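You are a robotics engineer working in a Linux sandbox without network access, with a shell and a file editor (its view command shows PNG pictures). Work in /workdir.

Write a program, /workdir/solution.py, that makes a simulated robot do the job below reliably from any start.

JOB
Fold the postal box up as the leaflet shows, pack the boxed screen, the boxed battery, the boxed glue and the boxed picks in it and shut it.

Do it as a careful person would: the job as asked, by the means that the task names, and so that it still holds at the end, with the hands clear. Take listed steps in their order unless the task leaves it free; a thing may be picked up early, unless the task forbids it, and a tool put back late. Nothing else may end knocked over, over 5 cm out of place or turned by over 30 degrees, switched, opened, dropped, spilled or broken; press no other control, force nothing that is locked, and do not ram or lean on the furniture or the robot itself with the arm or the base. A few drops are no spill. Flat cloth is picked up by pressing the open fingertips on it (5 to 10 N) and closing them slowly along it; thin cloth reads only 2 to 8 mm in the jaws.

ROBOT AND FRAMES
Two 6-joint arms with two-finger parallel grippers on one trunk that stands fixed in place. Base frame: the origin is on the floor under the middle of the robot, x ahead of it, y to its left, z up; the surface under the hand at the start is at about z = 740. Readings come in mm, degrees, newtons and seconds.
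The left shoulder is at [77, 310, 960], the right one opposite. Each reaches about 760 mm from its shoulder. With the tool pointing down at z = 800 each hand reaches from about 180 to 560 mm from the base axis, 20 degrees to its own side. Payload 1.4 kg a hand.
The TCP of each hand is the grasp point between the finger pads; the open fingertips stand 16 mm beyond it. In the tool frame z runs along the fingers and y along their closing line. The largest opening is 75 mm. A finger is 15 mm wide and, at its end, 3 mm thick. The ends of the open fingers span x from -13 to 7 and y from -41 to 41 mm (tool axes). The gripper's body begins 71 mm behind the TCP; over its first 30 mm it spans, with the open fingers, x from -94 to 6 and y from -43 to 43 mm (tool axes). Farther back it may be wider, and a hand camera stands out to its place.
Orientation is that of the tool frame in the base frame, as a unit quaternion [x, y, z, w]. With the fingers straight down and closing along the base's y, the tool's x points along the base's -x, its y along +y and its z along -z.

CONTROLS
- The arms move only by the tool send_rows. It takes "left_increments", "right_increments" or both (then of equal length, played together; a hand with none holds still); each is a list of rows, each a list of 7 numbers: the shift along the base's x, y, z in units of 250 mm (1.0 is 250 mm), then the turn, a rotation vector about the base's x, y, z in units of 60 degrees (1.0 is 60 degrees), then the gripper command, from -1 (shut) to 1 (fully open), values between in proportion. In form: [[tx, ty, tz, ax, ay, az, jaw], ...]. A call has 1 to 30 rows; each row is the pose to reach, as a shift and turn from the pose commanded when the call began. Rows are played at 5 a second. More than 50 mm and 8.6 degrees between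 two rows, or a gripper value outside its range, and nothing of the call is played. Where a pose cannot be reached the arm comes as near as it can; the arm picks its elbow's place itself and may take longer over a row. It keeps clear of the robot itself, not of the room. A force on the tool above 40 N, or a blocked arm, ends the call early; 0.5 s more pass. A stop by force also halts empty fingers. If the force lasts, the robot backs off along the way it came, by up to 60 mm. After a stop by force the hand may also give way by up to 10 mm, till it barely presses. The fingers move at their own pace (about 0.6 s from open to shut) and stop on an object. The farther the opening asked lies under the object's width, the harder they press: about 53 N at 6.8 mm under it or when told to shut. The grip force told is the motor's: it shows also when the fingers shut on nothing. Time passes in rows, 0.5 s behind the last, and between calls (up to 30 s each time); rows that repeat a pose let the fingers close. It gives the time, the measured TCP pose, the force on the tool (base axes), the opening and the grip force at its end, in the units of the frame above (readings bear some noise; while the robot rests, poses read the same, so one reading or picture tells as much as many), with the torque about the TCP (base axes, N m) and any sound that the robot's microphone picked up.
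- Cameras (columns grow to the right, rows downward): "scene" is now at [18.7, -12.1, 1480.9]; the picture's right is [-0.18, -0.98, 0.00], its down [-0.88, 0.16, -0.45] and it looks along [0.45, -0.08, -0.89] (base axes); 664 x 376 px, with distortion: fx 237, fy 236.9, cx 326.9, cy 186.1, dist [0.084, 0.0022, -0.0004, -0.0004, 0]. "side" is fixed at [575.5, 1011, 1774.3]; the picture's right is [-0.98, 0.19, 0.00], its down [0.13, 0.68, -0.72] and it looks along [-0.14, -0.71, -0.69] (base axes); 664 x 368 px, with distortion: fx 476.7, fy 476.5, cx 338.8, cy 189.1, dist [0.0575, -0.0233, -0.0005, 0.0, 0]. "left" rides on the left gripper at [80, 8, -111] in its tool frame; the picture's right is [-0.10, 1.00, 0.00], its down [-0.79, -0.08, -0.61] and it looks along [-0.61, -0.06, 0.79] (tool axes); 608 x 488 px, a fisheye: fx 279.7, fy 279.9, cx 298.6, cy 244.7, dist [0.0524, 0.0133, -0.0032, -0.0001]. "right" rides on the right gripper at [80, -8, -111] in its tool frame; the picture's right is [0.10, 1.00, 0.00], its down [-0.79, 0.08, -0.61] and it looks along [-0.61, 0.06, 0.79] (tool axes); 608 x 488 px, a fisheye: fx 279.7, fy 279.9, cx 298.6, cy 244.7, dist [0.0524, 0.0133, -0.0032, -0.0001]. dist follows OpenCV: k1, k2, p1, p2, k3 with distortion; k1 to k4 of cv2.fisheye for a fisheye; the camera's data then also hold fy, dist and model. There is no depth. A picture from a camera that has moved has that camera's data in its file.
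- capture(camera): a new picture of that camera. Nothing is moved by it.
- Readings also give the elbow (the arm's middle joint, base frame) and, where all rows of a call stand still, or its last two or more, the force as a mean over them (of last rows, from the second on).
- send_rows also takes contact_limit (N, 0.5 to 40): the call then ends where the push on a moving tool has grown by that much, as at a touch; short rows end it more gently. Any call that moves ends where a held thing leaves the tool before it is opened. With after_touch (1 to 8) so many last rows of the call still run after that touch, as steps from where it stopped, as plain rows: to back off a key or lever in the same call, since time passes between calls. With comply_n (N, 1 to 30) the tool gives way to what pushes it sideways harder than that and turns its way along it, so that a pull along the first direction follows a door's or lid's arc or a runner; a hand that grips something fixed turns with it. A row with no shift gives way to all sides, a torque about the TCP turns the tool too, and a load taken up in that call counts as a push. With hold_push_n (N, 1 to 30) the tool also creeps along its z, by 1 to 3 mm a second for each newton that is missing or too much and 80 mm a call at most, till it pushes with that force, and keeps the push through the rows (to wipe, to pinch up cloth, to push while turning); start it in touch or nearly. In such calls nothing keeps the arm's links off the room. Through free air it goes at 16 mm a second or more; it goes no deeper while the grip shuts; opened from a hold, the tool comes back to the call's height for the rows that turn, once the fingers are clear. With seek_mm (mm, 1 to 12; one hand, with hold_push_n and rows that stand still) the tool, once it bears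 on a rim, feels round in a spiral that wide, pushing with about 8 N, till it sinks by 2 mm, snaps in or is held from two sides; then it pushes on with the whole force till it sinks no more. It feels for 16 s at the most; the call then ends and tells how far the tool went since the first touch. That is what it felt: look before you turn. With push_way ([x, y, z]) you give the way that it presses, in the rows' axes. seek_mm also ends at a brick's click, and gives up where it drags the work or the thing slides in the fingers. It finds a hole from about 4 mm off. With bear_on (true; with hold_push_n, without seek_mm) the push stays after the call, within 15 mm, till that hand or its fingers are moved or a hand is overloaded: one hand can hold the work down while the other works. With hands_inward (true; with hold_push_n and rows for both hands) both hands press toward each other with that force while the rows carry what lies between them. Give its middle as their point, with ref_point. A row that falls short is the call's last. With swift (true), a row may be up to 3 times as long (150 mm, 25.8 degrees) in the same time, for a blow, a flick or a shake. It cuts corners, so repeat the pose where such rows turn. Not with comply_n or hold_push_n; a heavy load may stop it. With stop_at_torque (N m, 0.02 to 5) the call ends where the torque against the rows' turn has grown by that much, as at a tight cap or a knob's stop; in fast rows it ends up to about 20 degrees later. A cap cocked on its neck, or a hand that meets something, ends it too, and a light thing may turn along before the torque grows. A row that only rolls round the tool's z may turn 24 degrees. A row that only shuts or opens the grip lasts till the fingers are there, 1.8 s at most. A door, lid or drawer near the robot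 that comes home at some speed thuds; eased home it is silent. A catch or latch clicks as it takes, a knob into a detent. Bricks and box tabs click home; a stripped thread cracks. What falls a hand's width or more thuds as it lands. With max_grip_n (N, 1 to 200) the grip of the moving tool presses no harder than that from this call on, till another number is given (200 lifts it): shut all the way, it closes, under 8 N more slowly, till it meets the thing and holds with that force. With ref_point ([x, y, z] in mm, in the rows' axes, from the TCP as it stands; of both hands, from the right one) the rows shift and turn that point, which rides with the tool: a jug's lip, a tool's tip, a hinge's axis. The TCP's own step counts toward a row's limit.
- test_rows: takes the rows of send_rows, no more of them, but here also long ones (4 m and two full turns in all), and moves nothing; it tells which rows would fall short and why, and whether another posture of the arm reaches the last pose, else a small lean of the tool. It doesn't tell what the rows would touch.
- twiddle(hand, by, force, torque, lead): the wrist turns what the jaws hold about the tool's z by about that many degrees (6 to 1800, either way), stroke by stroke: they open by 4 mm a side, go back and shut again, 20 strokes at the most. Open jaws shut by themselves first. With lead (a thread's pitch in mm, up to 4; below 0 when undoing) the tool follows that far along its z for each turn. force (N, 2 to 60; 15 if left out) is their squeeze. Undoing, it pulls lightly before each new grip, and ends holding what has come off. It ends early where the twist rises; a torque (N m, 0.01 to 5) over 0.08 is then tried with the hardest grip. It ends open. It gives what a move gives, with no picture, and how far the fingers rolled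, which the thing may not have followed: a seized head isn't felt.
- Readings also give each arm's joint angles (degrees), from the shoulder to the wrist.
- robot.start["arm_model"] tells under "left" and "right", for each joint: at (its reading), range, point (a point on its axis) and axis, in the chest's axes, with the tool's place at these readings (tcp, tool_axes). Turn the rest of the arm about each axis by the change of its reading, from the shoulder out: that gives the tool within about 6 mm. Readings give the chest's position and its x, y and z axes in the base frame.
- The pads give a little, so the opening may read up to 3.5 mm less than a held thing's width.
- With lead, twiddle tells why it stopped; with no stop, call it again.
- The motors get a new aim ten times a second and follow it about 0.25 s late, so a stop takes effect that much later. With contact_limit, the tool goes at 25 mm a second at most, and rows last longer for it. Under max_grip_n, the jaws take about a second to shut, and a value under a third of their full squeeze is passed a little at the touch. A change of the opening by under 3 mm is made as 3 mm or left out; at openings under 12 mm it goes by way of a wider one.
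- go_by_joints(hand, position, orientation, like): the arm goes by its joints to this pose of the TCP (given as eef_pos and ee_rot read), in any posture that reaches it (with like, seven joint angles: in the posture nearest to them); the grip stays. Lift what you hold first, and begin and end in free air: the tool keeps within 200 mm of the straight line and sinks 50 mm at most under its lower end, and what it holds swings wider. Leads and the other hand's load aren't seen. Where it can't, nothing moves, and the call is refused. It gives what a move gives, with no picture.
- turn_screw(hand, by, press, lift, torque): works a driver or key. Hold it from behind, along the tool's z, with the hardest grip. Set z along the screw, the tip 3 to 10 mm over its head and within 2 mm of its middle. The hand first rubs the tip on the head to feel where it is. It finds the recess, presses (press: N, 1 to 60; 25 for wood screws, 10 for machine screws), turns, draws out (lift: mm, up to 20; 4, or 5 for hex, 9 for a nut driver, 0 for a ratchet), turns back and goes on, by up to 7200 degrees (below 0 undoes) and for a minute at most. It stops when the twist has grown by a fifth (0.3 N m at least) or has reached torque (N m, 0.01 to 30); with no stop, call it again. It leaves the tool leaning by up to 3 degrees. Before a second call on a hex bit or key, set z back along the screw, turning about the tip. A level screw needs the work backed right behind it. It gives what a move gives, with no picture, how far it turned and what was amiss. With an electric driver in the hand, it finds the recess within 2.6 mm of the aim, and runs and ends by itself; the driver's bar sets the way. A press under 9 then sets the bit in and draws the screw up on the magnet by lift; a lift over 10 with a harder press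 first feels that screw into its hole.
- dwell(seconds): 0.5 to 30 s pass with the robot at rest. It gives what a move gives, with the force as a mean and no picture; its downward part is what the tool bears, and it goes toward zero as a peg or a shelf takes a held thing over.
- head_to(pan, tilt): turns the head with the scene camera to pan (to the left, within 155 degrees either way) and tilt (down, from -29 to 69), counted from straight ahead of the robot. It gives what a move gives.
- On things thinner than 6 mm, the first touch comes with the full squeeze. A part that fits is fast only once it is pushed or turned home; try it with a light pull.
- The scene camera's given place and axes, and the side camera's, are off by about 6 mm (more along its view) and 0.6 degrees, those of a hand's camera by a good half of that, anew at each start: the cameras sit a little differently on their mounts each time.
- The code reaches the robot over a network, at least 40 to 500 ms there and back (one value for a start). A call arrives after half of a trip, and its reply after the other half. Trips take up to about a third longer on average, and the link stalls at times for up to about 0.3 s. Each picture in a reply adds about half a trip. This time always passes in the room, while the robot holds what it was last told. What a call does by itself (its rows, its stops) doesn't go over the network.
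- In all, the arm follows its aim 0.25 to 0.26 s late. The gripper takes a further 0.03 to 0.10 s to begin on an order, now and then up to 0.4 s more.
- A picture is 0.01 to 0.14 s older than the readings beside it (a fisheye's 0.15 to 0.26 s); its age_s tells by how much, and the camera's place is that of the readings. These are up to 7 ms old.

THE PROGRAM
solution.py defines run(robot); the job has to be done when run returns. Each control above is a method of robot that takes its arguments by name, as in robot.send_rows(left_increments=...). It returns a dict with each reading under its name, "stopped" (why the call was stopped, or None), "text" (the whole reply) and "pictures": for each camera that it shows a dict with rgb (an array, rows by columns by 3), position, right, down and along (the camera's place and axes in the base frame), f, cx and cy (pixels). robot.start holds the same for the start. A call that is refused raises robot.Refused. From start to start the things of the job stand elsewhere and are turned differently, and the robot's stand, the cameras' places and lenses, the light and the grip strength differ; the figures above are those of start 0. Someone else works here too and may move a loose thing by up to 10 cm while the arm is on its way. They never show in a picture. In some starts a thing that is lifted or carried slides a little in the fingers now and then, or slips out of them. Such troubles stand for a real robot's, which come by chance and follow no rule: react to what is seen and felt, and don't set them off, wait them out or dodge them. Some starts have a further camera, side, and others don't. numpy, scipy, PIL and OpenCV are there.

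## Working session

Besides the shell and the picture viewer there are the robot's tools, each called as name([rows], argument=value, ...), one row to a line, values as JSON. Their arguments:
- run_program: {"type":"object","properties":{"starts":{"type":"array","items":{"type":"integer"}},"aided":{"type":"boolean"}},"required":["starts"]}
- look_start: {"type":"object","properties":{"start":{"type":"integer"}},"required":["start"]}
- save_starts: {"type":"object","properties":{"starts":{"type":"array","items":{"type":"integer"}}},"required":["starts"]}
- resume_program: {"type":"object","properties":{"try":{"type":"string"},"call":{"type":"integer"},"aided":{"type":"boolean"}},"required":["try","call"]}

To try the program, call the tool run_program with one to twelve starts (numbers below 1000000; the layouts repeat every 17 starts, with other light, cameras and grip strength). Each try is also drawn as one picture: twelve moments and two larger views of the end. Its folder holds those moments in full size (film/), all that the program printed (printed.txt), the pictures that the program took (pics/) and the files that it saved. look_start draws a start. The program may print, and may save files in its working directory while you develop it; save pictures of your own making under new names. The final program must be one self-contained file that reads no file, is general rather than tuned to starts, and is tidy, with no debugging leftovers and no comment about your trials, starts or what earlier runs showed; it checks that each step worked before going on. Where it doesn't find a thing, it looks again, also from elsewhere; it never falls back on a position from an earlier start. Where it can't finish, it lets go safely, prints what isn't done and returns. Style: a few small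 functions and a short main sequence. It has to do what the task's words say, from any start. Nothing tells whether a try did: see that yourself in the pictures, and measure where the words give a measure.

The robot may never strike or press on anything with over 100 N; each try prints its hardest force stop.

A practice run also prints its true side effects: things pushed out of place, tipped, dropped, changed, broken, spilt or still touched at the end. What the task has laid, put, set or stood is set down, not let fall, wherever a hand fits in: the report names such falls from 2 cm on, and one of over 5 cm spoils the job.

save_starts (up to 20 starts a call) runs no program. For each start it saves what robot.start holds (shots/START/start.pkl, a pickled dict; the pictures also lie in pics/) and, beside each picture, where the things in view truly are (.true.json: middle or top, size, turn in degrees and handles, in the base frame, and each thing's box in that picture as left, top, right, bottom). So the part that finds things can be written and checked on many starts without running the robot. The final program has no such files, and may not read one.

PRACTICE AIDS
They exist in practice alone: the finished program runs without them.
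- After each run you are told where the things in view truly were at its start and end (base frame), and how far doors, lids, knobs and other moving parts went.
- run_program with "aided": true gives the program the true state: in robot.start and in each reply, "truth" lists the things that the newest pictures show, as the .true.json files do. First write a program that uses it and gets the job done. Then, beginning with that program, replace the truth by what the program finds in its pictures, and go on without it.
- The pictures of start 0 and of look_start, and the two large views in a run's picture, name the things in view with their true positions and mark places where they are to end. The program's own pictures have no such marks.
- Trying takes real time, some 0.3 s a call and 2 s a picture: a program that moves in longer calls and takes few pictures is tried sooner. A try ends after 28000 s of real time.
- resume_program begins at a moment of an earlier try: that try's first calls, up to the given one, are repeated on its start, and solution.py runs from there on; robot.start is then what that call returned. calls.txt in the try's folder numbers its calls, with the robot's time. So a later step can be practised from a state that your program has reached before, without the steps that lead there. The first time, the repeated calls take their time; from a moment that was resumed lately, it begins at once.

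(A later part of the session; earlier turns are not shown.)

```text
truly, at the end (base frame, mm): postal box middle [400.0, 27.0, 741.0], turned 178.0 degrees; boxed screen middle [420.0, -13.0, 752.0], turned -92.0 degrees; postal box inside top [400.0, 26.0, 743.0], turned 178.0 degrees; boxed battery middle [449.0, 52.0, 752.0], turned -92.0 degrees; boxed glue middle [333.0, 26.0, 753.0], turned 178.0 degrees; boxed picks middle [378.0, 60.0, 751.0], turned 178.0 degrees; postal box right front ear middle [331.0, 109.0, 766.0], turned to 89.6 degrees (shut 90.0, open 0.0); postal box wall top middle [403.0, 106.0, 789.0], turned to 94.0 degrees (shut 90.0, open 0.0); postal box front wall middle [403.0, 109.0, 766.0], turned to 89.4 degrees (shut 90.0, open 0.0)
truly, parts that move: postal box lid turns from 90 (shut) to 0 (open) degrees: 0 at the start, -2.4 to 95 on the way, 94.9 at the end; postal box right lid wing turns from 90 (shut) to 0 (open) degrees: 0 at the start, 0 to 167.2 on the way, 88.3 at the end; postal box back wall turns from 90 (shut) to 0 (open) degrees: -0 at the start, -0.3 to 90.5 on the way, 87.5 at the end; postal box right back ear turns from 90 (shut) to 0 (open) degrees: 0 at the start, -78.9 to 162 on the way, 89.4 at the end; postal box right front ear turns from 90 (shut) to 0 (open) degrees: -0 at the start, -78.9 to 162.7 on the way, 89.6 at the end; postal box lid flap turns from 90 (shut) to 0 (open) degrees: 0 at the start, 0 to 113.8 on the way, 84.6 at the end; postal box right side turns from 90 (shut) to 0 (open) degrees: 0 at the start, 0 to 161.4 on the way, 89.9 at the end; postal box left lid wing turns from 90 (shut) to 0 (open) degrees: 0 at the start, 0 to 170.1 on the way, 89.6 at the end

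start 38: the program ran to its end; ended at 1475 s after 528 calls; force stops 2, the hardest at 44 N; side effects: none; picture: runs/072_start38/film.png
truly, at the start (base frame, mm): postal box middle [442.0, 70.0, 741.0], turned 1.0 degrees; boxed screen middle [383.0, 589.0, 749.0], turned -129.0 degrees; postal box inside top [442.0, 72.0, 743.0], turned 1.0 degrees; boxed battery middle [559.0, 423.0, 749.0], turned 71.0 degrees; boxed glue middle [348.0, -207.0, 750.0], turned 172.0 degrees; boxed picks middle [528.0, -240.0, 748.0], turned -135.0 degrees; postal box left front ear middle [319.0, -40.0, 741.0], turned to -0.0 degrees (shut 90.0, open 0.0); postal box left side middle [316.0, 67.0, 741.0], turned to 0.0 degrees (shut 90.0, open 0.0); postal box left lid wing middle [322.0, 277.0, 741.0], turned to 0.0 degrees (shut 90.0, open 0.0); postal box front wall middle [445.0, -36.0, 741.0], turned to -0.0 degrees (shut 90.0, open 0.0); postal box wall top middle [445.0, -63.0, 741.0], turned to -0.0 degrees (shut 90.0, open 0.0); postal box left back ear middle [314.0, 173.0, 741.0], turned to 0.0 degrees (shut 90.0, open 0.0); postal box inner wall middle [446.0, -90.0, 741.0], turned to 0.0 degrees (shut 90.0, open 0.0); postal box lid middle [437.0, 276.0, 741.0], turned to 0.0 degrees (shut 90.0, open 0.0); postal box back wall middle [440.0, 176.0, 741.0], turned to -0.0 degrees (shut 90.0, open 0.0); postal box lid flap middle [435.0, 372.0, 741.0], turned to 0.0 degrees (shut 90.0, open 0.0)
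truly, at the end (base frame, mm): postal box middle [385.0, -26.0, 741.0], turned 0.0 degrees; boxed screen middle [411.0, 13.0, 752.0], turned 90.0 degrees; postal box inside top [385.0, -24.0, 743.0], turned 0.0 degrees; boxed battery middle [437.0, -50.0, 752.0], turned 89.0 degrees; boxed glue middle [315.0, -19.0, 753.0], turned -178.0 degrees; boxed picks middle [361.0, -56.0, 751.0], turned -1.0 degrees; postal box left front ear middle [313.0, -105.0, 766.0], turned to 89.6 degrees (shut 90.0, open 0.0); postal box wall top middle [385.0, -104.0, 789.0], turned to 91.4 degrees (shut 90.0, open 0.0)
truly, parts that move: postal box left front ear turns from 90 (shut) to 0 (open) degrees: -0 at the start, -76.9 to 161.9 on the way, 89.6 at the end; postal box left side turns from 90 (shut) to 0 (open) degrees: 0 at the start, 0 to 160.9 on the way, 89.6 at the end; postal box left lid wing turns from 90 (shut) to 0 (open) degrees: 0 at the start, 0 to 169.9 on the way, 89.9 at the end; postal box front wall turns from 90 (shut) to 0 (open) degrees: -0 at the start, -0.9 to 96.3 on the way, 89.4 at the end; postal box wall top turns from 90 (shut) to 0 (open) degrees: -0 at the start, -0 to 93.3 on the way, 91.4 at the end; postal box left back ear turns from 90 (shut) to 0 (open) degrees: 0 at the start, -76.9 to 162.1 on the way, 89.4 at the end; postal box inner wall turns from 90 (shut) to 0 (open) degrees: 0 at the start, -1.2 to 111.4 on the way, 87.7 at the end; postal box lid turns from 90 (shut) to 0 (open) degrees: 0 at the start, -0.9 to 94.8 on the way, 94.8 at the end

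start 39: the program ran to its end; ended at 1368 s after 450 calls; force stops 0; side effects: none; picture: runs/072_start39/film.png
truly, at the start (base frame, mm): postal box middle [404.0, 89.0, 741.0], turned 147.0 degrees; boxed screen middle [415.0, 417.0, 749.0], turned -104.0 degrees; postal box inside top [403.0, 87.0, 743.0], turned 147.0 degrees; boxed battery middle [586.0, 399.0, 749.0], turned -174.0 degrees; boxed glue middle [600.0, -415.0, 750.0], turned 67.0 degrees; boxed picks middle [363.0, -335.0, 748.0], turned -120.0 degrees; postal box lid middle [293.0, -85.0, 741.0], turned to -0.0 degrees (shut 90.0, open 0.0); postal box right lid wing middle [194.0, -25.0, 741.0], turned to 0.0 degrees (shut 90.0, open 0.0); postal box back wall middle [347.0, 0.0, 741.0], turned to -0.0 degrees (shut 90.0, open 0.0); postal box lid flap middle [241.0, -166.0, 741.0], turned to 0.0 degrees (shut 90.0, open 0.0); postal box right back ear middle [241.0, 68.0, 741.0], turned to 0.0 degrees (shut 90.0, open 0.0); postal box left lid wing middle [388.0, -150.0, 741.0], turned to 0.0 degrees (shut 90.0, open 0.0); postal box right side middle [298.0, 156.0, 741.0], turned to 0.0 degrees (shut 90.0, open 0.0); postal box left back ear middle [453.0, -68.0, 741.0], turned to 0.0 degrees (shut 90.0, open 0.0); postal box right front ear middle [356.0, 247.0, 741.0], turned to -0.0 degrees (shut 90.0, open 0.0); postal box front wall middle [461.0, 178.0, 741.0], turned to -0.0 degrees (shut 90.0, open 0.0)
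truly, at the end (base frame, mm): postal box middle [387.0, 24.0, 741.0], turned -180.0 degrees; boxed screen middle [408.0, -17.0, 752.0], turned -90.0 degrees; postal box inside top [387.0, 22.0, 743.0], turned -180.0 degrees; boxed battery middle [436.0, 50.0, 752.0], turned -89.0 degrees; boxed glue middle [319.0, 19.0, 753.0], turned -180.0 degrees; postal box right front ear middle [314.0, 102.0, 766.0], turned to 89.6 degrees (shut 90.0, open 0.0)
truly, parts that move: postal box lid turns from 90 (shut) to 0 (open) degrees: -0 at the start, -0.9 to 94.9 on the way, 94.9 at the end; postal box right lid wing turns from 90 (shut) to 0 (open) degrees: 0 at the start, 0 to 169.1 on the way, 89.5 at the end; postal box back wall turns from 90 (shut) to 0 (open) degrees: -0 at the start, -0.2 to 90.5 on the way, 87.5 at the end; postal box lid flap turns from 90 (shut) to 0 (open) degrees: 0 at the start, 0 to 111.4 on the way, 84.7 at the end; postal box right back ear turns from 90 (shut) to 0 (open) degrees: 0 at the start, -78.9 to 161.8 on the way, 89.4 at the end; postal box left lid wing turns from 90 (shut) to 0 (open) degrees: 0 at the start, 0 to 166.5 on the way, 88.7 at the end; postal box right side turns from 90 (shut) to 0 (open) degrees: 0 at the start, 0 to 161.6 on the way, 89.8 at the end; postal box left back ear turns from 90 (shut) to 0 (open) degrees: 0 at the start, -72.7 to 162.3 on the way, 89.5 at the end

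start 40: the program ran to its end; ended at 1152 s after 400 calls; force stops 1, the hardest at 44 N; side effects: none; picture: runs/072_start40/film.png
truly, at the start (base frame, mm): postal box middle [397.0, -106.0, 741.0], turned 23.0 degrees; boxed screen middle [341.0, 384.0, 749.0], turned -171.0 degrees; postal box inside top [396.0, -105.0, 743.0], turned 23.0 degrees; boxed battery middle [573.0, 420.0, 749.0], turned 26.0 degrees; boxed glue middle [325.0, -366.0, 750.0], turned 112.0 degrees; boxed picks middle [583.0, -312.0, 748.0], turned -54.0 degrees; postal box left front ear middle [324.0, -255.0, 741.0], turned to -0.0 degrees (shut 90.0, open 0.0); postal box left side middle [281.0, -156.0, 741.0], turned to 0.0 degrees (shut 90.0, open 0.0); postal box front wall middle [439.0, -203.0, 741.0], turned to -0.0 degrees (shut 90.0, open 0.0); postal box wall top middle [450.0, -228.0, 741.0], turned to -0.0 degrees (shut 90.0, open 0.0); postal box inner wall middle [460.0, -253.0, 741.0], turned to -0.0 degrees (shut 90.0, open 0.0); postal box left back ear middle [240.0, -60.0, 741.0], turned to 0.0 degrees (shut 90.0, open 0.0); postal box back wall middle [355.0, -9.0, 741.0], turned to -0.0 degrees (shut 90.0, open 0.0); postal box right front ear middle [555.0, -155.0, 741.0], turned to -0.0 degrees (shut 90.0, open 0.0); postal box right side middle [512.0, -56.0, 741.0], turned to 0.0 degrees (shut 90.0, open 0.0); postal box right back ear middle [470.0, 40.0, 741.0], turned to 0.0 degrees (shut 90.0, open 0.0)
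truly, at the end (base frame, mm): postal box middle [401.0, -19.0, 742.0], turned 1.0 degrees; boxed screen middle [376.0, 447.0, 749.0], turned 90.0 degrees; postal box inside top [401.0, -18.0, 743.0], turned 1.0 degrees; boxed battery middle [573.0, 420.0, 749.0], turned 26.0 degrees; boxed glue middle [325.0, -366.0, 750.0], turned 112.0 degrees; boxed picks middle [583.0, -312.0, 748.0], turned -54.0 degrees; postal box inner wall middle [402.0, -109.0, 794.0], turned to 71.3 degrees (shut 90.0, open 0.0); postal box wall top middle [403.0, -131.0, 783.0], turned to 36.9 degrees (shut 90.0, open 0.0); postal box lid flap middle [398.0, 283.0, 742.0], turned to 0.0 degrees (shut 90.0, open 0.0); postal box front wall middle [402.0, -116.0, 760.0], turned to 51.6 degrees (shut 90.0, open 0.0); postal box left front ear middle [328.0, -100.0, 768.0], turned to 86.0 degrees (shut 90.0, open 0.0); postal box lid middle [399.0, 187.0, 742.0], turned to -0.0 degrees (shut 90.0, open 0.0); postal box right front ear middle [478.0, -99.0, 769.0], turned to 85.4 degrees (shut 90.0, open 0.0); postal box left side middle [298.0, -20.0, 766.0], turned to 84.7 degrees (shut 90.0, open 0.0); postal box left lid wing middle [284.0, 189.0, 742.0], turned to 0.0 degrees (shut 90.0, open 0.0); postal box right side middle [506.0, -18.0, 765.0], turned to 82.0 degrees (shut 90.0, open 0.0)
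truly, parts that move: postal box left front ear turns from 90 (shut) to 0 (open) degrees: -0 at the start, -77.9 to 162.2 on the way, 86 at the end; postal box left side turns from 90 (shut) to 0 (open) degrees: 0 at the start, 0 to 161.1 on the way, 84.7 at the end; postal box front wall turns from 90 (shut) to 0 (open) degrees: -0 at the start, -0.5 to 91.8 on the way, 51.6 at the end; postal box wall top turns from 90 (shut) to 0 (open) degrees: -0 at the start, -0 to 67 on the way, 36.9 at the end; postal box inner wall turns from 90 (shut) to 0 (open) degrees: -0 at the start, -0.6 to 120.4 on the way, 71.3 at the end; postal box left back ear turns from 90 (shut) to 0 (open) degrees: 0 at the start, -77.8 to 162.1 on the way, 85.6 at the end; postal box back wall turns from 90 (shut) to 0 (open) degrees: -0 at the start, -0.3 to 1 on the way, 0 at the end; postal box right front ear turns from 90 (shut) to 0 (open) degrees: -0 at the start, -5.2 to 160.1 on the way, 85.4 at the end

start 41: the program ran to its end; ended at 1362 s after 458 calls; force stops 0; side effects: none; picture: runs/072_start41/film.png
truly, at the start (base frame, mm): postal box middle [439.0, 46.0, 741.0], turned -12.0 degrees; boxed screen middle [311.0, 444.0, 749.0], turned 41.0 degrees; postal box inside top [440.0, 48.0, 743.0], turned -12.0 degrees; boxed battery middle [504.0, 445.0, 749.0], turned 22.0 degrees; boxed glue middle [333.0, -360.0, 750.0], turned -1.0 degrees; boxed picks middle [406.0, -428.0, 748.0], turned -60.0 degrees; postal box left back ear middle [338.0, 175.0, 741.0], turned to 0.0 degrees (shut 90.0, open 0.0); postal box left lid wing middle [369.0, 274.0, 741.0], turned to 0.0 degrees (shut 90.0, open 0.0); postal box back wall middle [461.0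, 149.0, 741.0], turned to -0.0 degrees (shut 90.0, open 0.0); postal box left side middle [316.0, 72.0, 741.0], turned to 0.0 degrees (shut 90.0, open 0.0); postal box lid middle [481.0, 248.0, 741.0], turned to 0.0 degrees (shut 90.0, open 0.0); postal box left front ear middle [294.0, -34.0, 741.0], turned to -0.0 degrees (shut 90.0, open 0.0); postal box wall top middle [412.0, -84.0, 741.0], turned to -0.0 degrees (shut 90.0, open 0.0); postal box inner wall middle [407.0, -111.0, 741.0], turned to 0.0 degrees (shut 90.0, open 0.0); postal box front wall middle [418.0, -58.0, 741.0], turned to -0.0 degrees (shut 90.0, open 0.0); postal box lid flap middle [501.0, 342.0, 741.0], turned to 0.0 degrees (shut 90.0, open 0.0)
truly, at the end (base frame, mm): postal box middle [387.0, -35.0, 741.0], turned -2.0 degrees; boxed screen middle [410.0, 2.0, 752.0], turned 88.0 degrees; postal box inside top [387.0, -33.0, 743.0], turned -2.0 degrees; boxed battery middle [432.0, -64.0, 752.0], turned 88.0 degrees; boxed glue middle [319.0, -24.0, 753.0], turned 179.0 degrees; boxed picks middle [361.0, -62.0, 751.0], turned -2.0 degrees; postal box wall top middle [384.0, -114.0, 789.0], turned to 94.1 degrees (shut 90.0, open 0.0); postal box left front ear middle [312.0, -111.0, 766.0], turned to 89.6 degrees (shut 90.0, open 0.0); postal box front wall middle [384.0, -117.0, 766.0], turned to 89.4 degrees (shut 90.0, open 0.0)
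truly, parts that move: postal box left back ear turns from 90 (shut) to 0 (open) degrees: 0 at the start, -78.3 to 162 on the way, 89.4 at the end; postal box left lid wing turns from 90 (shut) to 0 (open) degrees: 0 at the start, 0 to 172 on the way, 90.9 at the end; postal box back wall turns from 90 (shut) to 0 (open) degrees: -0 at the start, -0.8 to 90.5 on the way, 87.5 at the end; postal box left side turns from 90 (shut) to 0 (open) degrees: 0 at the start, 0 to 161.2 on the way, 89.8 at the end; postal box lid turns from 90 (shut) to 0 (open) degrees: 0 at the start, -0.8 to 94.9 on the way, 94.9 at the end; postal box left front ear turns from 90 (shut) to 0 (open) degrees: -0 at the start, -78.3 to 162.3 on the way, 89.6 at the end; postal box wall top turns from 90 (shut) to 0 (open) degrees: -0 at the start, -0 to 98.1 on the way, 94.1 at the end; postal box inner wall turns from 90 (shut) to 0 (open) degrees: 0 at the start, -0.1 to 109.5 on the way, 85.1 at the end

start 42: the program ran to its end; ended at 1579 s after 566 calls; force stops 0; side effects: none; picture: runs/072_start42/film.png
truly, at the start (base frame, mm): postal box middle [386.0, 2.0, 741.0], turned -158.0 degrees; boxed screen middle [303.0, 285.0, 749.0], turned 141.0 degrees; postal box inside top [387.0, 1.0, 743.0], turned -158.0 degrees; boxed battery middle [633.0, 222.0, 749.0], turned 81.0 degrees; boxed glue middle [445.0, -384.0, 750.0], turned 85.0 degrees; boxed picks middle [565.0, -393.0, 748.0], turned -169.0 degrees; postal box right back ear middle [309.0, -142.0, 741.0], turned to 0.0 degrees (shut 90.0, open 0.0); postal box right side middle [270.0, -45.0, 741.0], turned to 0.0 degrees (shut 90.0, open 0.0); postal box right lid wing middle [358.0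, -235.0, 741.0], turned to 0.0 degrees (shut 90.0, open 0.0); postal box back wall middle [426.0, -96.0, 741.0], turned to -0.0 degrees (shut 90.0, open 0.0); postal box right front ear middle [229.0, 55.0, 741.0], turned to -0.0 degrees (shut 90.0, open 0.0); postal box wall top middle [336.0, 126.0, 741.0], turned to -0.0 degrees (shut 90.0, open 0.0); postal box front wall middle [346.0, 100.0, 741.0], turned to -0.0 degrees (shut 90.0, open 0.0); postal box inner wall middle [326.0, 150.0, 741.0], turned to 0.0 degrees (shut 90.0, open 0.0); postal box lid middle [464.0, -189.0, 741.0], turned to 0.0 degrees (shut 90.0, open 0.0); postal box lid flap middle [500.0, -278.0, 741.0], turned to 0.0 degrees (shut 90.0, open 0.0)
truly, at the end (base frame, mm): postal box middle [392.0, 79.0, 741.0], turned 179.0 degrees; boxed screen middle [411.0, 42.0, 752.0], turned 89.0 degrees; postal box inside top [392.0, 77.0, 743.0], turned 179.0 degrees; boxed battery middle [447.0, 106.0, 752.0], turned 90.0 degrees; boxed glue middle [324.0, 76.0, 753.0], turned 179.0 degrees; boxed picks middle [368.0, 109.0, 751.0], turned 179.0 degrees; postal box right front ear middle [321.0, 159.0, 766.0], turned to 89.6 degrees (shut 90.0, open 0.0); postal box wall top middle [394.0, 158.0, 789.0], turned to 94.7 degrees (shut 90.0, open 0.0); postal box front wall middle [394.0, 161.0, 766.0], turned to 89.4 degrees (shut 90.0, open 0.0); postal box inner wall middle [393.0, 154.0, 765.0], turned to 84.4 degrees (shut 90.0, open 0.0); postal box left front ear middle [466.0, 156.0, 766.0], turned to 89.6 degrees (shut 90.0, open 0.0)
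truly, parts that move: postal box right back ear turns from 90 (shut) to 0 (open) degrees: 0 at the start, -78.1 to 162.1 on the way, 86.9 at the end; postal box right side turns from 90 (shut) to 0 (open) degrees: 0 at the start, 0 to 161.1 on the way, 89.8 at the end; postal box right lid wing turns from 90 (shut) to 0 (open) degrees: 0 at the start, 0 to 172 on the way, 90 at the end; postal box back wall turns from 90 (shut) to 0 (open) degrees: -0 at the start, -1 to 90.6 on the way, 50.6 at the end; postal box right front ear turns from 90 (shut) to 0 (open) degrees: -0 at the start, -78.1 to 162.7 on the way, 89.6 at the end; postal box wall top turns from 90 (shut) to 0 (open) degrees: -0 at the start, -0 to 98 on the way, 94.7 at the end; postal box front wall turns from 90 (shut) to 0 (open) degrees: -0 at the start, -0.1 to 90.6 on the way, 89.4 at the end; postal box inner wall turns from 90 (shut) to 0 (open) degrees: 0 at the start, -0.1 to 107.6 on the way, 84.4 at the end

start 43: the program ran to its end; ended at 1081 s after 382 calls; force stops 0; side effects: none; picture: runs/072_start43/film.png
truly, at the start (base frame, mm): postal box middle [461.0, 23.0, 741.0], turned -1.0 degrees; boxed screen middle [655.0, 452.0, 749.0], turned -89.0 degrees; postal box inside top [461.0, 24.0, 743.0], turned -1.0 degrees; boxed battery middle [692.0, 341.0, 749.0], turned 148.0 degrees; boxed glue middle [408.0, -342.0, 750.0], turned -176.0 degrees; boxed picks middle [538.0, -264.0, 748.0], turned 23.0 degrees; postal box left front ear middle [335.0, -83.0, 741.0], turned to -0.0 degrees (shut 90.0, open 0.0); postal box left side middle [335.0, 24.0, 741.0], turned to 0.0 degrees (shut 90.0, open 0.0); postal box wall top middle [460.0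, -110.0, 741.0], turned to -0.0 degrees (shut 90.0, open 0.0); postal box front wall middle [460.0, -83.0, 741.0], turned to -0.0 degrees (shut 90.0, open 0.0); postal box inner wall middle [460.0, -137.0, 741.0], turned to -0.0 degrees (shut 90.0, open 0.0); postal box left back ear middle [337.0, 129.0, 741.0], turned to 0.0 degrees (shut 90.0, open 0.0); postal box right front ear middle [586.0, -86.0, 741.0], turned to -0.0 degrees (shut 90.0, open 0.0); postal box back wall middle [462.0, 129.0, 741.0], turned to -0.0 degrees (shut 90.0, open 0.0); postal box lid flap middle [464.0, 325.0, 741.0], turned to 0.0 degrees (shut 90.0, open 0.0); postal box right side middle [587.0, 22.0, 741.0], turned to 0.0 degrees (shut 90.0, open 0.0)
truly, at the end (base frame, mm): postal box middle [390.0, -29.0, 742.0], turned 1.0 degrees; boxed screen middle [655.0, 452.0, 749.0], turned -89.0 degrees; postal box inside top [390.0, -27.0, 743.0], turned 1.0 degrees; boxed battery middle [692.0, 341.0, 749.0], turned 148.0 degrees; boxed glue middle [349.0, -343.0, 750.0], turned -90.0 degrees; boxed picks middle [327.0, -419.0, 748.0], turned -89.0 degrees; postal box lid flap middle [386.0, 273.0, 742.0], turned to 0.1 degrees (shut 90.0, open 0.0); postal box lid middle [387.0, 177.0, 742.0], turned to -0.0 degrees (shut 90.0, open 0.0); postal box right front ear middle [466.0, -108.0, 768.0], turned to 85.1 degrees (shut 90.0, open 0.0); postal box left front ear middle [286.0, -138.0, 765.0], turned to -0.7 degrees (shut 90.0, open 0.0); postal box front wall middle [392.0, -135.0, 742.0], turned to 0.6 degrees (shut 90.0, open 0.0); postal box left side middle [284.0, -30.0, 765.0], turned to 80.0 degrees (shut 90.0, open 0.0); postal box inner wall middle [392.0, -186.0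, 755.0], turned to 12.1 degrees (shut 90.0, open 0.0); postal box wall top middle [392.0, -162.0, 743.0], turned to 15.3 degrees (shut 90.0, open 0.0); postal box left lid wing middle [272.0, 179.0, 742.0], turned to 0.1 degrees (shut 90.0, open 0.0); postal box right lid wing middle [502.0, 182.0, 742.0], turned to 0.1 degrees (shut 90.0, open 0.0)
truly, parts that move: postal box left front ear turns from 90 (shut) to 0 (open) degrees: -0 at the start, -10.6 to -0 on the way, -0.7 at the end; postal box left side turns from 90 (shut) to 0 (open) degrees: 0 at the start, 0 to 139.1 on the way, 80 at the end; postal box wall top turns from 90 (shut) to 0 (open) degrees: -0 at the start, -0.1 to 36.5 on the way, 15.3 at the end; postal box front wall turns from 90 (shut) to 0 (open) degrees: -0 at the start, -0.7 to 0.7 on the way, 0.6 at the end; postal box inner wall turns from 90 (shut) to 0 (open) degrees: -0 at the start, -1.2 to 32 on the way, 12.1 at the end; postal box left back ear turns from 90 (shut) to 0 (open) degrees: 0 at the start, -10.6 to 161.9 on the way, 85.4 at the end; postal box right front ear turns from 90 (shut) to 0 (open) degrees: -0 at the start, -41 to 160.5 on the way, 85.1 at the end; postal box back wall turns from 90 (shut) to 0 (open) degrees: -0 at the start, -0.4 to 0.3 on the way, 0 at the end

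start 44: the program ran to its end; ended at 1417 s after 531 calls; force stops 0; side effects: none; picture: runs/072_start44/film.png
truly, at the start (base frame, mm): postal box middle [482.0, 70.0, 741.0], turned 164.0 degrees; boxed screen middle [529.0, 331.0, 749.0], turned 86.0 degrees; postal box inside top [481.0, 69.0, 743.0], turned 164.0 degrees; boxed battery middle [707.0, 414.0, 749.0], turned 81.0 degrees; boxed glue middle [364.0, -331.0, 750.0], turned -26.0 degrees; boxed picks middle [590.0, -307.0, 748.0], turned -106.0 degrees; postal box right lid wing middle [314.0, -100.0, 741.0], turned to 0.0 degrees (shut 90.0, open 0.0); postal box lid middle [426.0, -128.0, 741.0], turned to 0.0 degrees (shut 90.0, open 0.0); postal box right back ear middle [333.0, 3.0, 741.0], turned to 0.0 degrees (shut 90.0, open 0.0); postal box lid flap middle [401.0, -221.0, 741.0], turned to 0.0 degrees (shut 90.0, open 0.0); postal box back wall middle [453.0, -32.0, 741.0], turned to -0.0 degrees (shut 90.0, open 0.0); postal box left lid wing middle [537.0, -162.0, 741.0], turned to 0.0 degrees (shut 90.0, open 0.0); postal box right side middle [361.0, 104.0, 741.0], turned to 0.0 degrees (shut 90.0, open 0.0); postal box left back ear middle [574.0, -65.0, 741.0], turned to 0.0 degrees (shut 90.0, open 0.0); postal box right front ear middle [390.0, 208.0, 741.0], turned to -0.0 degrees (shut 90.0, open 0.0); postal box left side middle [603.0, 37.0, 741.0], turned to 0.0 degrees (shut 90.0, open 0.0)
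truly, at the end (base frame, mm): postal box middle [391.0, 33.0, 741.0], turned -179.0 degrees; boxed screen middle [413.0, -6.0, 752.0], turned 91.0 degrees; postal box inside top [391.0, 31.0, 743.0], turned -179.0 degrees; boxed battery middle [443.0, 58.0, 752.0], turned 92.0 degrees; boxed glue middle [325.0, 25.0, 753.0], turned 1.0 degrees; boxed picks middle [368.0, 62.0, 751.0], turned 0.0 degrees; postal box right front ear middle [318.0, 110.0, 766.0], turned to 89.6 degrees (shut 90.0, open 0.0); postal box wall top middle [391.0, 111.0, 789.0], turned to 94.0 degrees (shut 90.0, open 0.0); postal box front wall middle [391.0, 115.0, 766.0], turned to 89.4 degrees (shut 90.0, open 0.0)
truly, parts that move: postal box right lid wing turns from 90 (shut) to 0 (open) degrees: 0 at the start, 0 to 171.5 on the way, 89.7 at the end; postal box lid turns from 90 (shut) to 0 (open) degrees: 0 at the start, -1.7 to 94.9 on the way, 94.9 at the end; postal box right back ear turns from 90 (shut) to 0 (open) degrees: 0 at the start, -78.6 to 161.8 on the way, 89.4 at the end; postal box lid flap turns from 90 (shut) to 0 (open) degrees: 0 at the start, 0 to 114.3 on the way, 84.6 at the end; postal box back wall turns from 90 (shut) to 0 (open) degrees: -0 at the start, -0.6 to 90.5 on the way, 87.5 at the end; postal box left lid wing turns from 90 (shut) to 0 (open) degrees: 0 at the start, 0 to 172 on the way, 90.6 at the end; postal box right side turns from 90 (shut) to 0 (open) degrees: 0 at the start, -0.1 to 161.3 on the way, 89.8 at the end; postal box left back ear turns from 90 (shut) to 0 (open) degrees: 0 at the start, -69.9 to 160.4 on the way, 89.4 at the end

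start 45: the program ran to its end; ended at 1269 s after 475 calls; force stops 0; side effects: none; picture: runs/072_start45/film.png
truly, at the start (base frame, mm): postal box middle [404.0, -71.0, 741.0], turned -24.0 degrees; boxed screen middle [380.0, 339.0, 749.0], turned -115.0 degrees; postal box inside top [404.0, -69.0, 743.0], turned -24.0 degrees; boxed battery middle [609.0, 298.0, 749.0], turned -52.0 degrees; boxed glue middle [354.0, -412.0, 750.0], turned 57.0 degrees; boxed picks middle [437.0, -308.0, 748.0], turned -134.0 degrees; postal box left back ear middle [332.0, 76.0, 741.0], turned to 0.0 degrees (shut 90.0, open 0.0); postal box left front ear middle [245.0, -118.0, 741.0], turned to -0.0 degrees (shut 90.0, open 0.0); postal box front wall middle [361.0, -168.0, 741.0], turned to -0.0 degrees (shut 90.0, open 0.0); postal box wall top middle [349.0, -193.0, 741.0], turned to -0.0 degrees (shut 90.0, open 0.0); postal box inner wall middle [338.0, -217.0, 741.0], turned to -0.0 degrees (shut 90.0, open 0.0); postal box left side middle [289.0, -20.0, 741.0], turned to 0.0 degrees (shut 90.0, open 0.0); postal box left lid wing middle [384.0, 167.0, 741.0], turned to 0.0 degrees (shut 90.0, open 0.0); postal box right front ear middle [475.0, -220.0, 741.0], turned to -0.0 degrees (shut 90.0, open 0.0); postal box back wall middle [447.0, 26.0, 741.0], turned to -0.0 degrees (shut 90.0, open 0.0); postal box right side middle [519.0, -122.0, 741.0], turned to 0.0 degrees (shut 90.0, open 0.0)
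truly, at the end (base frame, mm): postal box middle [392.0, -37.0, 741.0], turned -1.0 degrees; boxed screen middle [413.0, -1.0, 752.0], turned -91.0 degrees; postal box inside top [392.0, -36.0, 743.0], turned -1.0 degrees; boxed battery middle [439.0, -65.0, 752.0], turned -92.0 degrees; boxed glue middle [324.0, -29.0, 753.0], turned -180.0 degrees; boxed picks middle [368.0, -67.0, 751.0], turned -1.0 degrees; postal box left front ear middle [318.0, -115.0, 766.0], turned to 89.6 degrees (shut 90.0, open 0.0); postal box wall top middle [391.0, -116.0, 789.0], turned to 94.1 degrees (shut 90.0, open 0.0); postal box front wall middle [391.0, -119.0, 766.0], turned to 89.4 degrees (shut 90.0, open 0.0); postal box inner wall middle [391.0, -112.0, 765.0], turned to 85.0 degrees (shut 90.0, open 0.0)
truly, parts that move: postal box left back ear turns from 90 (shut) to 0 (open) degrees: 0 at the start, -78.9 to 162 on the way, 89.4 at the end; postal box left front ear turns from 90 (shut) to 0 (open) degrees: -0 at the start, -78.9 to 161.9 on the way, 89.6 at the end; postal box front wall turns from 90 (shut) to 0 (open) degrees: -0 at the start, -0.1 to 90.5 on the way, 89.4 at the end; postal box wall top turns from 90 (shut) to 0 (open) degrees: -0 at the start, -0 to 97.6 on the way, 94.1 at the end; postal box inner wall turns from 90 (shut) to 0 (open) degrees: -0 at the start, -0.3 to 109.9 on the way, 85 at the end; postal box left side turns from 90 (shut) to 0 (open) degrees: 0 at the start, 0 to 161.5 on the way, 90 at the end; postal box left lid wing turns from 90 (shut) to 0 (open) degrees: 0 at the start, 0 to 172 on the way, 89.9 at the end; postal box right front ear turns from 90 (shut) to 0 (open) degrees: -0 at the start, -74.7 to 161.8 on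 the way, 89.6 at the end
```

```bash
cd /workdir/dev; ./sm 072; W=220 ./lg 072_start42 | sed -n '/== 16/,$p' | head -30
```

```text
072_start34: 99:25 0:26 1:26 2:22 3:23 4:29 5:26 6:30 7:11 8:27 9:75 10:25 11:19 12:12 13:12 14:15 15:13 16: @454
      1 DONE 1391.4
072_start35: 99:47 0:26 1:49 2:22 3:23 4:29 5:23 6:30 7:11 8:27 9:26 10:25 11:19 12:12 13:20 14:41 15:14 16: @482
      1 DONE 1364.8
072_start36: 99:47 0:26 1:37 2:22 3:23 4:29 5:29 6:30 7:11 8:27 9:26 10:25 11:19 12:12 13:12 14:28 15:13 16: @454
      1 DONE 1334.7
072_start37: 99:36 0:26 1:37 2:22 3:23 4:29 5:36 6:30 7:11 8:111 9:26 10:25 11:19 12:12 13:14 14:14 15:13 16: @522
      1 DONE 1525.5
072_start38: 99:37 0:27 1:26 2:22 3:23 4:29 5:95 6:30 7:11 8:27 9:26 10:25 11:19 12:15 13:13 14:27 15:12 16: @502
      1 HALT stopped in row 8 (right hand): the force on the tool passed its limit at 40 N (the readings are from after the stop); the commanded pose is now the measured 
      1 HALT stopped in row 5 (right hand): the force on the tool passed its limit at 44 N (the readings are from after the stop); the commanded pose is now the measured 
      1 DONE 1474.8
072_start39: 99:37 0:26 1:26 2:22 3:23 4:29 5:27 6:30 7:11 8:27 9:26 10:25 11:19 12:12 13:19 14:14 15:13 16: @424
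      1 DONE 1368.2
072_start40: 99:37 0:62 1:37 2:22 3:23 4:29 5: @248
      1 HALT stopped in row 3 (right hand): the force on the tool passed its limit at 44 N (the readings are from after the stop); the commanded pose is now the measured 
      1 <run_path>.Halt: stopped in row 3 (right hand): the force on the tool passed its limit at 44 N (the readings are from after the stop); the commanded pose is now t
072_start41: 99:36 0:39 1:26 2:22 3:23 4:29 5:29 6:30 7:11 8:27 9:26 10:25 11:19 12:14 13:13 14:13 15:12 16: @432
      1 DONE 1361.4
072_start42: 99:51 0:26 1:26 2:22 3:23 4:29 5:23 6:30 7:11 8:27 9:26 10:25 11:19 12:12 13:12 14:14 15:13 16: @427
      1 HALT the flap has missed its way in ['shut:1270', 'tuck_flap:1261']
      4 HALT the postal box cannot be made out ['is_shut:1522', 'lid_slope:1190', 'look:984']
      1 <run_path>.Halt: the postal box cannot be made out
072_start43: 99:37 0:26 1:85 2:29 3:23 4: @238
      1 <run_path>.Halt: it does not come out right
072_start44: 99:56 0:39 1:26 2:35 3:23 4:29 5:23 6:30 7:11 8:65 9:26 10:25 11:19 12:12 13:20 14:14 15:13 16: @504
      1 DONE 1416.6
072_start45: 99:58 0:26 1:37 2:22 3:23 4:29 5:26 6:30 7:11 8:27 9:26 10:25 11:19 12:14 13:13 14:13 15:12 16: @449
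      1 DONE 1269.0
[427] == 16 shut the lid
hidden? [np.float64(0.5), np.float64(0.9), np.float64(0.8), np.float64(0.5)]
[432] look l [385.6  29.9] -1.2 q0.88 | 393,32,741 179 t0 | back 36 lid 6/4
  . [436] wall up: tip [-20.6  83.4  42.9] F [0.4 7.5 1.2] w 0.1
  . [437] lid over: tip [-21.4  67.1  53.3] F [-0.8  4.6  3.4] w 73.0
[439] ajar [386.   53.9 740. ] 71.25 29 393,57,741 178 t0 {'lid': 35.6, 'flap': 48.4, 'near wing': 92.5}
  . [441] tucked: tip [-21.2 -80.3  27.2] F [ 0.1 -9.4  0.5] w 34.4
   [442] stopped: stopped in row 8 (left hand): the held thing left the tool; the commanded pose is now the measured one
hidden? [np.float64(0.5), np.float64(1.5), np.float64(0.7), np.float64(0.5)]
[451] look l [384.7  43. ] -1.5 q0.46 | 393,70,741 179 t0 | back 43/50 lid 46/48 flap 56/-2
[455] look S [553.9 146.8] 39.7 q0.23 | 393,70,741 179 t0 | 
[457] look l [386.1  44.5] -1.5 q0.51 | 393,70,741 179 t0 | back 30/50 lid 59/48 flap 51/-2
[460] look S [552.4 145.6] 40.0 q0.25 | 393,70,741 179 t0 | 
[462] look l [385.   45.6] -1.2 q0.60 | 393,70,741 179 t0 | back 37 lid 50/48 flap 53/-2
  . [466] wall up: tip [-20.4  77.8  48.3] F [-0.4  2.4  1.7] w 0.0
  . [467] lid over: tip [-21.4  58.3  64.1] F [1.3 2.5 8.3] w 73.2
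[469] ajar [384.8  36.1 740. ] 67.25 35 393,86,741 179 t0 {'lid': 58.7, 'near wing': 90.1, 'flap': -1.8, 'far wing': 90.1}
  . [471] tucked: tip [-21.7 -63.8  55.6] F [-1.3 -4.2  9.2] w 30.8
HALT the flap has missed its way in ['shut:1270', 'tuck_flap:1261']
[478] look S [639.8 -39.5] -41.3 q0.20 | 392,79,741 179 t0 | 
hidden? [np.float64(0.5), np.float64(2.4), np.float64(0.6), np.float64(0.6)]
[482] look l [386.   34.6] -0.9 q0.18 | 392,79,741 179 t0 | back 9/51 lid 55/48 flap 35/-5 FBE 78/87
[485] look S [638.8 -38.8] -41.2 q0.19 | 392,79,741 179 t0 | 
[487] look l [387.3  35.6] -0.9 q0.31 | 392,79,741 179 t0 | back 40/51 lid 60/48 flap 35/-5 FBE 78/87
[490] look S [639.2 -39.6] -41.2 q0.22 | 392,79,741 179 t0 | 
[492] look l [387.8  38.9] -0.8 q0.46 | 392,79,741 179 t0 | back 47/51 lid 51/48 flap 37/-5
[495] look S [638.7 -38.9] -41.2 q0.20 | 392,79,741 179 t0 | 
HALT the postal box cannot be made out ['is_shut:1522', 'lid_slope:1190', 'look:984']
[500] look S [639.5 -39.5] -41.1 q0.20 | 392,79,741 179 t0 | 
hidden? [np.float64(0.5), np.float64(0.9), np.float64(0.6), np.float64(0.7)]
```

```bash
cd /workdir/dev && W=200 ./lg 072_start40 | sed -n '/== 4/,$p' | head -48; W=200 ./lg 072_start43 | sed -n '/== 1 /,$p' | grep -v '^  \. ' | head -40
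```

```text
[219] == 4 raise the front wall
[222] look r [387.8 -30.7] -1.1 q0.93 | 396,-34,742 -1 t0 | front 0/0 top 0/-0 inner 0/-0
  . [224] landed: tip [  -2.1 -158.4   -1.7] F [-2.1  2.9 28.2] w 66.7
  . [225] closed: tip [  -1.6 -159.5   -2. ] F [-2.2 -0.7 27.4] w 58.6
  . [226] roll 30 w 58.6: tip [   1.6 -154.6   14.1] F [-2.7  1.8 28.6] w 51.3
  . [228] landed: tip [  -1.2 -165.9   -0.1] F [-1.9 -2.5 27.4] w 64.1
  . [229] closed: tip [  -1.1 -161.4    0.2] F [-0.4 -0.8 26. ] w 51.9
  . [230] roll 36 w 51.9: tip [   2.3 -154.6   15.3] F [-2.2  2.5 28.8] w 48.4
[234] look r [388.8 -33.1] -1.0 q0.91 | 396,-38,742 -1 t0 | top 6/4 inner 6/6
  . [239] under: tip [ -20.4 -160.    28.7] F [ 0.3 -1.6  2.4] w 59.4
  . [240] lifted 25: tip [ -20.8 -133.4   75. ] F [ 0.9 -2.3 -2.2] w 59.7
  . [241] lifted 50: tip [ -20.7 -107.2  100.7] F [ 1.2 -1.6 -1.4] w 59.7
  . [242] lifted 88: tip [-20.6 -50.2 114.9] F [-1.2 -1.   1.4] w 59.7
[248] look r [387.3 -33.9] -1.1 q0.92 | 396,-38,742 -1 t0 | front 44/42 top 5/8 inner 7/9
[248] == 5 lock the front wall
[250] look r [387.8 -32.5] -1.0 q0.92 | 396,-38,742 -1 t0 | front 43/42 top 6/8 inner 7/9
  . [255] raised: tip [-16.9 -92.7  57.4] F [-0.1 -2.6 -0.4] w 44.9
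  . [256] down 80: tip [-15.7 -77.3  40.2] F [-1. -0. 10.] w 42.0
  . [257] down 120: tip [-17.5 -71.3  40.6] F [ -0.  -11.5  23.8] w 32.5
  . [258] down 150: tip [-20.8 -71.2  40.9] F [  1.2 -12.4  33.1] w 24.4
   [259] stopped: stopped in row 3 (right hand): the force on the tool passed its limit at 44 N (the readings are from after the stop); the commanded pose is now the measured one
HALT stopped in row 3 (right hand): the force on the tool passed its limit at 44 N (the readings are from after the stop); the commanded pose is now the measured one ['lock_front:1186', 'roll_front:11
[268] look S [385.    3.4] -1.8 q0.64 | 393,0,742 -2 t0 | top 6/29 inner 7/29
[270] look r [383.6   3.6] -1.8 q0.85 | 393,0,742 -2 t0 | front 63/52 top 42/29 inner 48/29
centre from [383.6   3.6  -1.8] off [  9.4 -31.6   1.8] shifts [ 10.8 -31.6   1.1 -31.5]
[275] slide right way [ 12.9 -39.3] lag [-3.9  2.   1.7] F [-2.2  5.8 15.4] left way [  1.3 -39.6] lag [ 4.4 -1.8  0.1] F [ 0.   7.3 15.3]
[276] slide right way [ 12.9 -39.3] lag [-3.5  2.2  1.7] F [ 0.4  5.8 16.5] left way [  1.3 -39.6] lag [ 4.1 -1.7  0. ] F [-2.9  7.7 15.5]
[277] slide right way [ 12.9 -39.3] lag [-2.9  2.5  1.9] F [-2.1  5.2 17. ] left way [  1.3 -39.6] lag [ 3.7 -1.4 -0.3] F [-1.   9.1 18.1]
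[281] look r [391.5 -19.4] 0.9 q0.71 | 401,-24,742 1 t0 | front 63/35 top 42/29 inner 48/29
[283] look r [392.1 -19.4] 1.0 q0.90 | 401,-24,742 1 t0 | front 39/35 top 24/29 inner 24/29
  . [288] raised: tip [-16.1 -91.3  58.4] F [ 1.3 -1.5 -0.1] w 44.9
  . [289] down 80: tip [-15.3 -79.9  35.3] F [-0.1  0.   8.6] w 41.8
  . [290] down 120: tip [-14.5 -75.5  27.3] F [-1.6  1.7  5.7] w 32.2
   [291] stopped: stopped in row 8 (right hand): the held thing left the tool; the commanded pose is now the measured one
  . [292] down 150: tip [-15.5 -72.5  25.3] F [ 1.7 -3.2  5.2] w 21.5
  . [294] squeezed 30: tip [-14.7 -77.2  11.3] F [-0.4 -3.1 -5.1] w 8.7
  . [296] pushed: tip [-15.  -79.3   7.9] F [ 2.   0.3 18.7] w 8.7
  . [297] squeezed 42: tip [-14.4 -76.9  10.9] F [-1.8 -5.2 -7.8] w 8.4
  . [299] pushed: tip [-15.  -79.9   6.4] F [-1.8 -1.2 23.6] w 8.4
  . [300] squeezed 50: tip [-14.5 -76.6  10.4] F [-1.3 -4.1 -7.5] w 8.4
  . [302] pushed: tip [-16.1 -81.    4.3] F [-0.5 -0.3 29.8] w 8.4
  . [303] opened: tip [-13.4 -76.7  68.4] F [-0.2 -0.4 -0.9] w 30.7
  . [305] ridge: tip [-15.8 -75.9  45.8] F [ 1.2  0.8 30.3] w 0.0
  . [306] off: tip [-14.7 -74.2  64.5] F [ 0.5 -0.5  0.5] w 0.0
[313] look r [394.8 -18.2] 1.3 q0.83 | 401,-23,742 1 t0 | front 44/51 top 56/37 inner 57/68
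  . [318] raised: tip [-16.1 -91.7  58.7] F [-0.2 -3.   2.2] w 45.2
  . [319] down 80: tip [-16.2 -83.1  33.4] F [-0.8 -1.5  8.6] w 42.6
  . [320] down 120: tip [-17.2 -75.8  32.9] F [ 0.8 -5.2 16.3] w 38.3
[101] == 1 fold the near side
[103] look r [398.2 -28. ] -2.9 q0.92 | 392,-21,742 -2 t0 | NS 0/0 NFE 0 NBE 0
centre from [398.2 -28.   -2.9] off [-5.2  0.   2.9] shifts [ -2.9  -0.  -18.4   0.4]
[108] slide right way [-3.9 -3.3] lag [2.  0.7 0.2] F [2.9 1.6 3.7] left way [-24.4  -3.3] lag [-5.2 -1.3  1.9] F [ 9.5  6.4 21.5]
[109] slide right way [-3.9 -3.3] lag [3.4 1.8 0.3] F [ 0.1 -0.1  1.6] left way [-24.4  -3.3] lag [ 0.2 -0.3  1.8] F [ 8.8  4.8 20.7]
[110] slide right way [-3.9 -3.3] lag [3.1 1.9 0.2] F [ 1.1 -0.2  2.6] left way [-24.4  -3.3] lag [ 0.5 -0.2  1.8] F [ 8.3  3.5 19.6]
[114] look r [387.3 -27.6] -0.8 q0.92 | 384,-24,742 0 t0 | 
[116] look r [388.7 -28.5] -0.7 q0.91 | 384,-24,742 0 t0 | NS 0/0 NFE 0 NBE 0
[128] look r [377.  -24.1] 3.6 q0.91 | 371,-17,743 4 t1 | NS 9 NFE 0 NBE 0
[140] look r [377.5 -24.9] 4.2 q0.88 | 372,-18,742 5 t0 | NS 75/75 NFE 0/-1 NBE 0
centre from [377.5 -24.9   4.2] off [15.5 -3.1 -4.2] shifts [12.2 -3.2 34.8 -2.4]
[145] slide right way [14.5 -0.7] lag [-1.6  3.4  0.7] F [-2.8 -0.7  2.7] left way [41.5 -1.9] lag [-3.2 -3.6  1.4] F [-5.5  0.6 12.7]
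[146] slide right way [14.5 -0.7] lag [-1.3  2.6  0.9] F [-1.4 -0.8  5. ] left way [41.5 -1.9] lag [-3.2 -3.4  1.4] F [-5.4  1.9 14.6]
[147] slide right way [14.5 -0.7] lag [-0.6  1.7  0.7] F [ 0.1 -1.6  7. ] left way [41.5 -1.9] lag [-3.  -2.7  1.3] F [-5.8  3.4 14.6]
[151] look r [391.8 -24. ] 0.1 q0.90 | 389,-20,742 1 t0 | 
[153] look r [393.5 -25. ] 0.4 q0.92 | 389,-20,742 1 t0 | NS 74/75 NFE 0/-1 NBE 0
[164] look r [396.3 -27.9] 1.1 q0.91 | 391,-22,742 2 t0 | NS 78/78 NFE 0/-1 NBE 0
[175] look r [398.4 -29.5] 2.0 q0.88 | 393,-24,742 3 t0 | NS 79/79 NFE 0/-1 NBE 0
[186] look r [400.3 -31.3] 2.8 q0.89 | 395,-25,742 4 t0 | NS 80/80 NFE 0/-1 NBE 0
[186] == 2 turn the front ears in
[188] look r [400.7 -32. ] 2.7 q0.84 | 395,-25,742 4 t0 | NFE 89/-1 FFE -34/-33
centre from [400.7 -32.    2.7] off [-7.7  4.  -2.7] shifts [-9.8  3.9  4.8  4.3]
[193] slide right way [-15.  10.] lag [ 6.7 -0.1  1.7] F [ 6.6 -5.2 14.8] left way [7.2 9.4] lag [ 0.5 -4.1  1.2] F [-0.8 -1.7  9.5]
[194] slide right way [-15.  10.] lag [ 5.4 -0.3  1.6] F [ 5.9 -5.  15.3] left way [7.2 9.4] lag [ 0.5 -3.9  1. ] F [-1.4  0.5  9.9]
[195] slide right way [-15.  10.] lag [ 4.7 -0.5  1.7] F [ 2.9 -4.5 13.2] left way [7.2 9.4] lag [ 0.5 -3.6  1.1] F [-1.4  0.6 10. ]
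[199] look r [389.8 -23.1] 0.1 q0.87 | 387,-20,742 1 t0 | NFE 89/-1
[201] look r [390.9 -24. ] 0.2 q0.83 | 387,-20,742 1 t0 | NFE 88/-1 FFE -34/-33
[215] look r [391.8 -26.8] -0.2 q0.83 | 387,-20,742 1 t0 | NFE 89/-1 FFE 87/86
[215] == 3 turn the back ears in
[218] look l [391.9 -23.6] -0.2 q0.88 | 387,-20,742 1 t0 | NFE 86/-1 NBE -9/-1 FBE -34/-34
   [228] TIGHT hands 131 platform 60 joints 2
[238] look l [391.5 -23.2] -0.2 q0.92 | 386,-20,742 1 t0 | NFE 85/-1 NBE 85/86 FBE 85/85
[238] == 4 raise the front wall
[241] look r [389.8 -24.6] -0.2 q0.87 | 386,-20,742 1 t0 | front 0/0 top 0/-0 inner 0 NFE 85/-1
[253] look r [388.6 -27.7] -0.1 q0.89 | 386,-23,742 1 t0 | top 5/6 inner 5/4 NFE 85/-1
[267] look r [389.4 -28. ] -0.2 q0.90 | 386,-24,742 1 t0 | front 0/1 top 9/12 inner 9/5 NFE 85/-1
[279] look r [388.8 -33.4] -0.2 q0.89 | 386,-29,742 1 t0 | top 8/13 inner 8/6 NFE 85/-1
[293] look r [389.8 -34.1] -0.4 q0.89 | 386,-29,742 1 t0 | front 0/1 top 9/14 inner 9/6 NFE 85/-1
[305] look r [388.1 -40. ] -0.3 q0.89 | 386,-35,742 0 t0 | top 8/11 inner 8/8 NFE 85/-1
[319] look r [390.2 -40.4] -0.5 q0.87 | 386,-35,742 0 t0 | front 0/1 top 11/14 inner 11/8 NFE 85/-1
```

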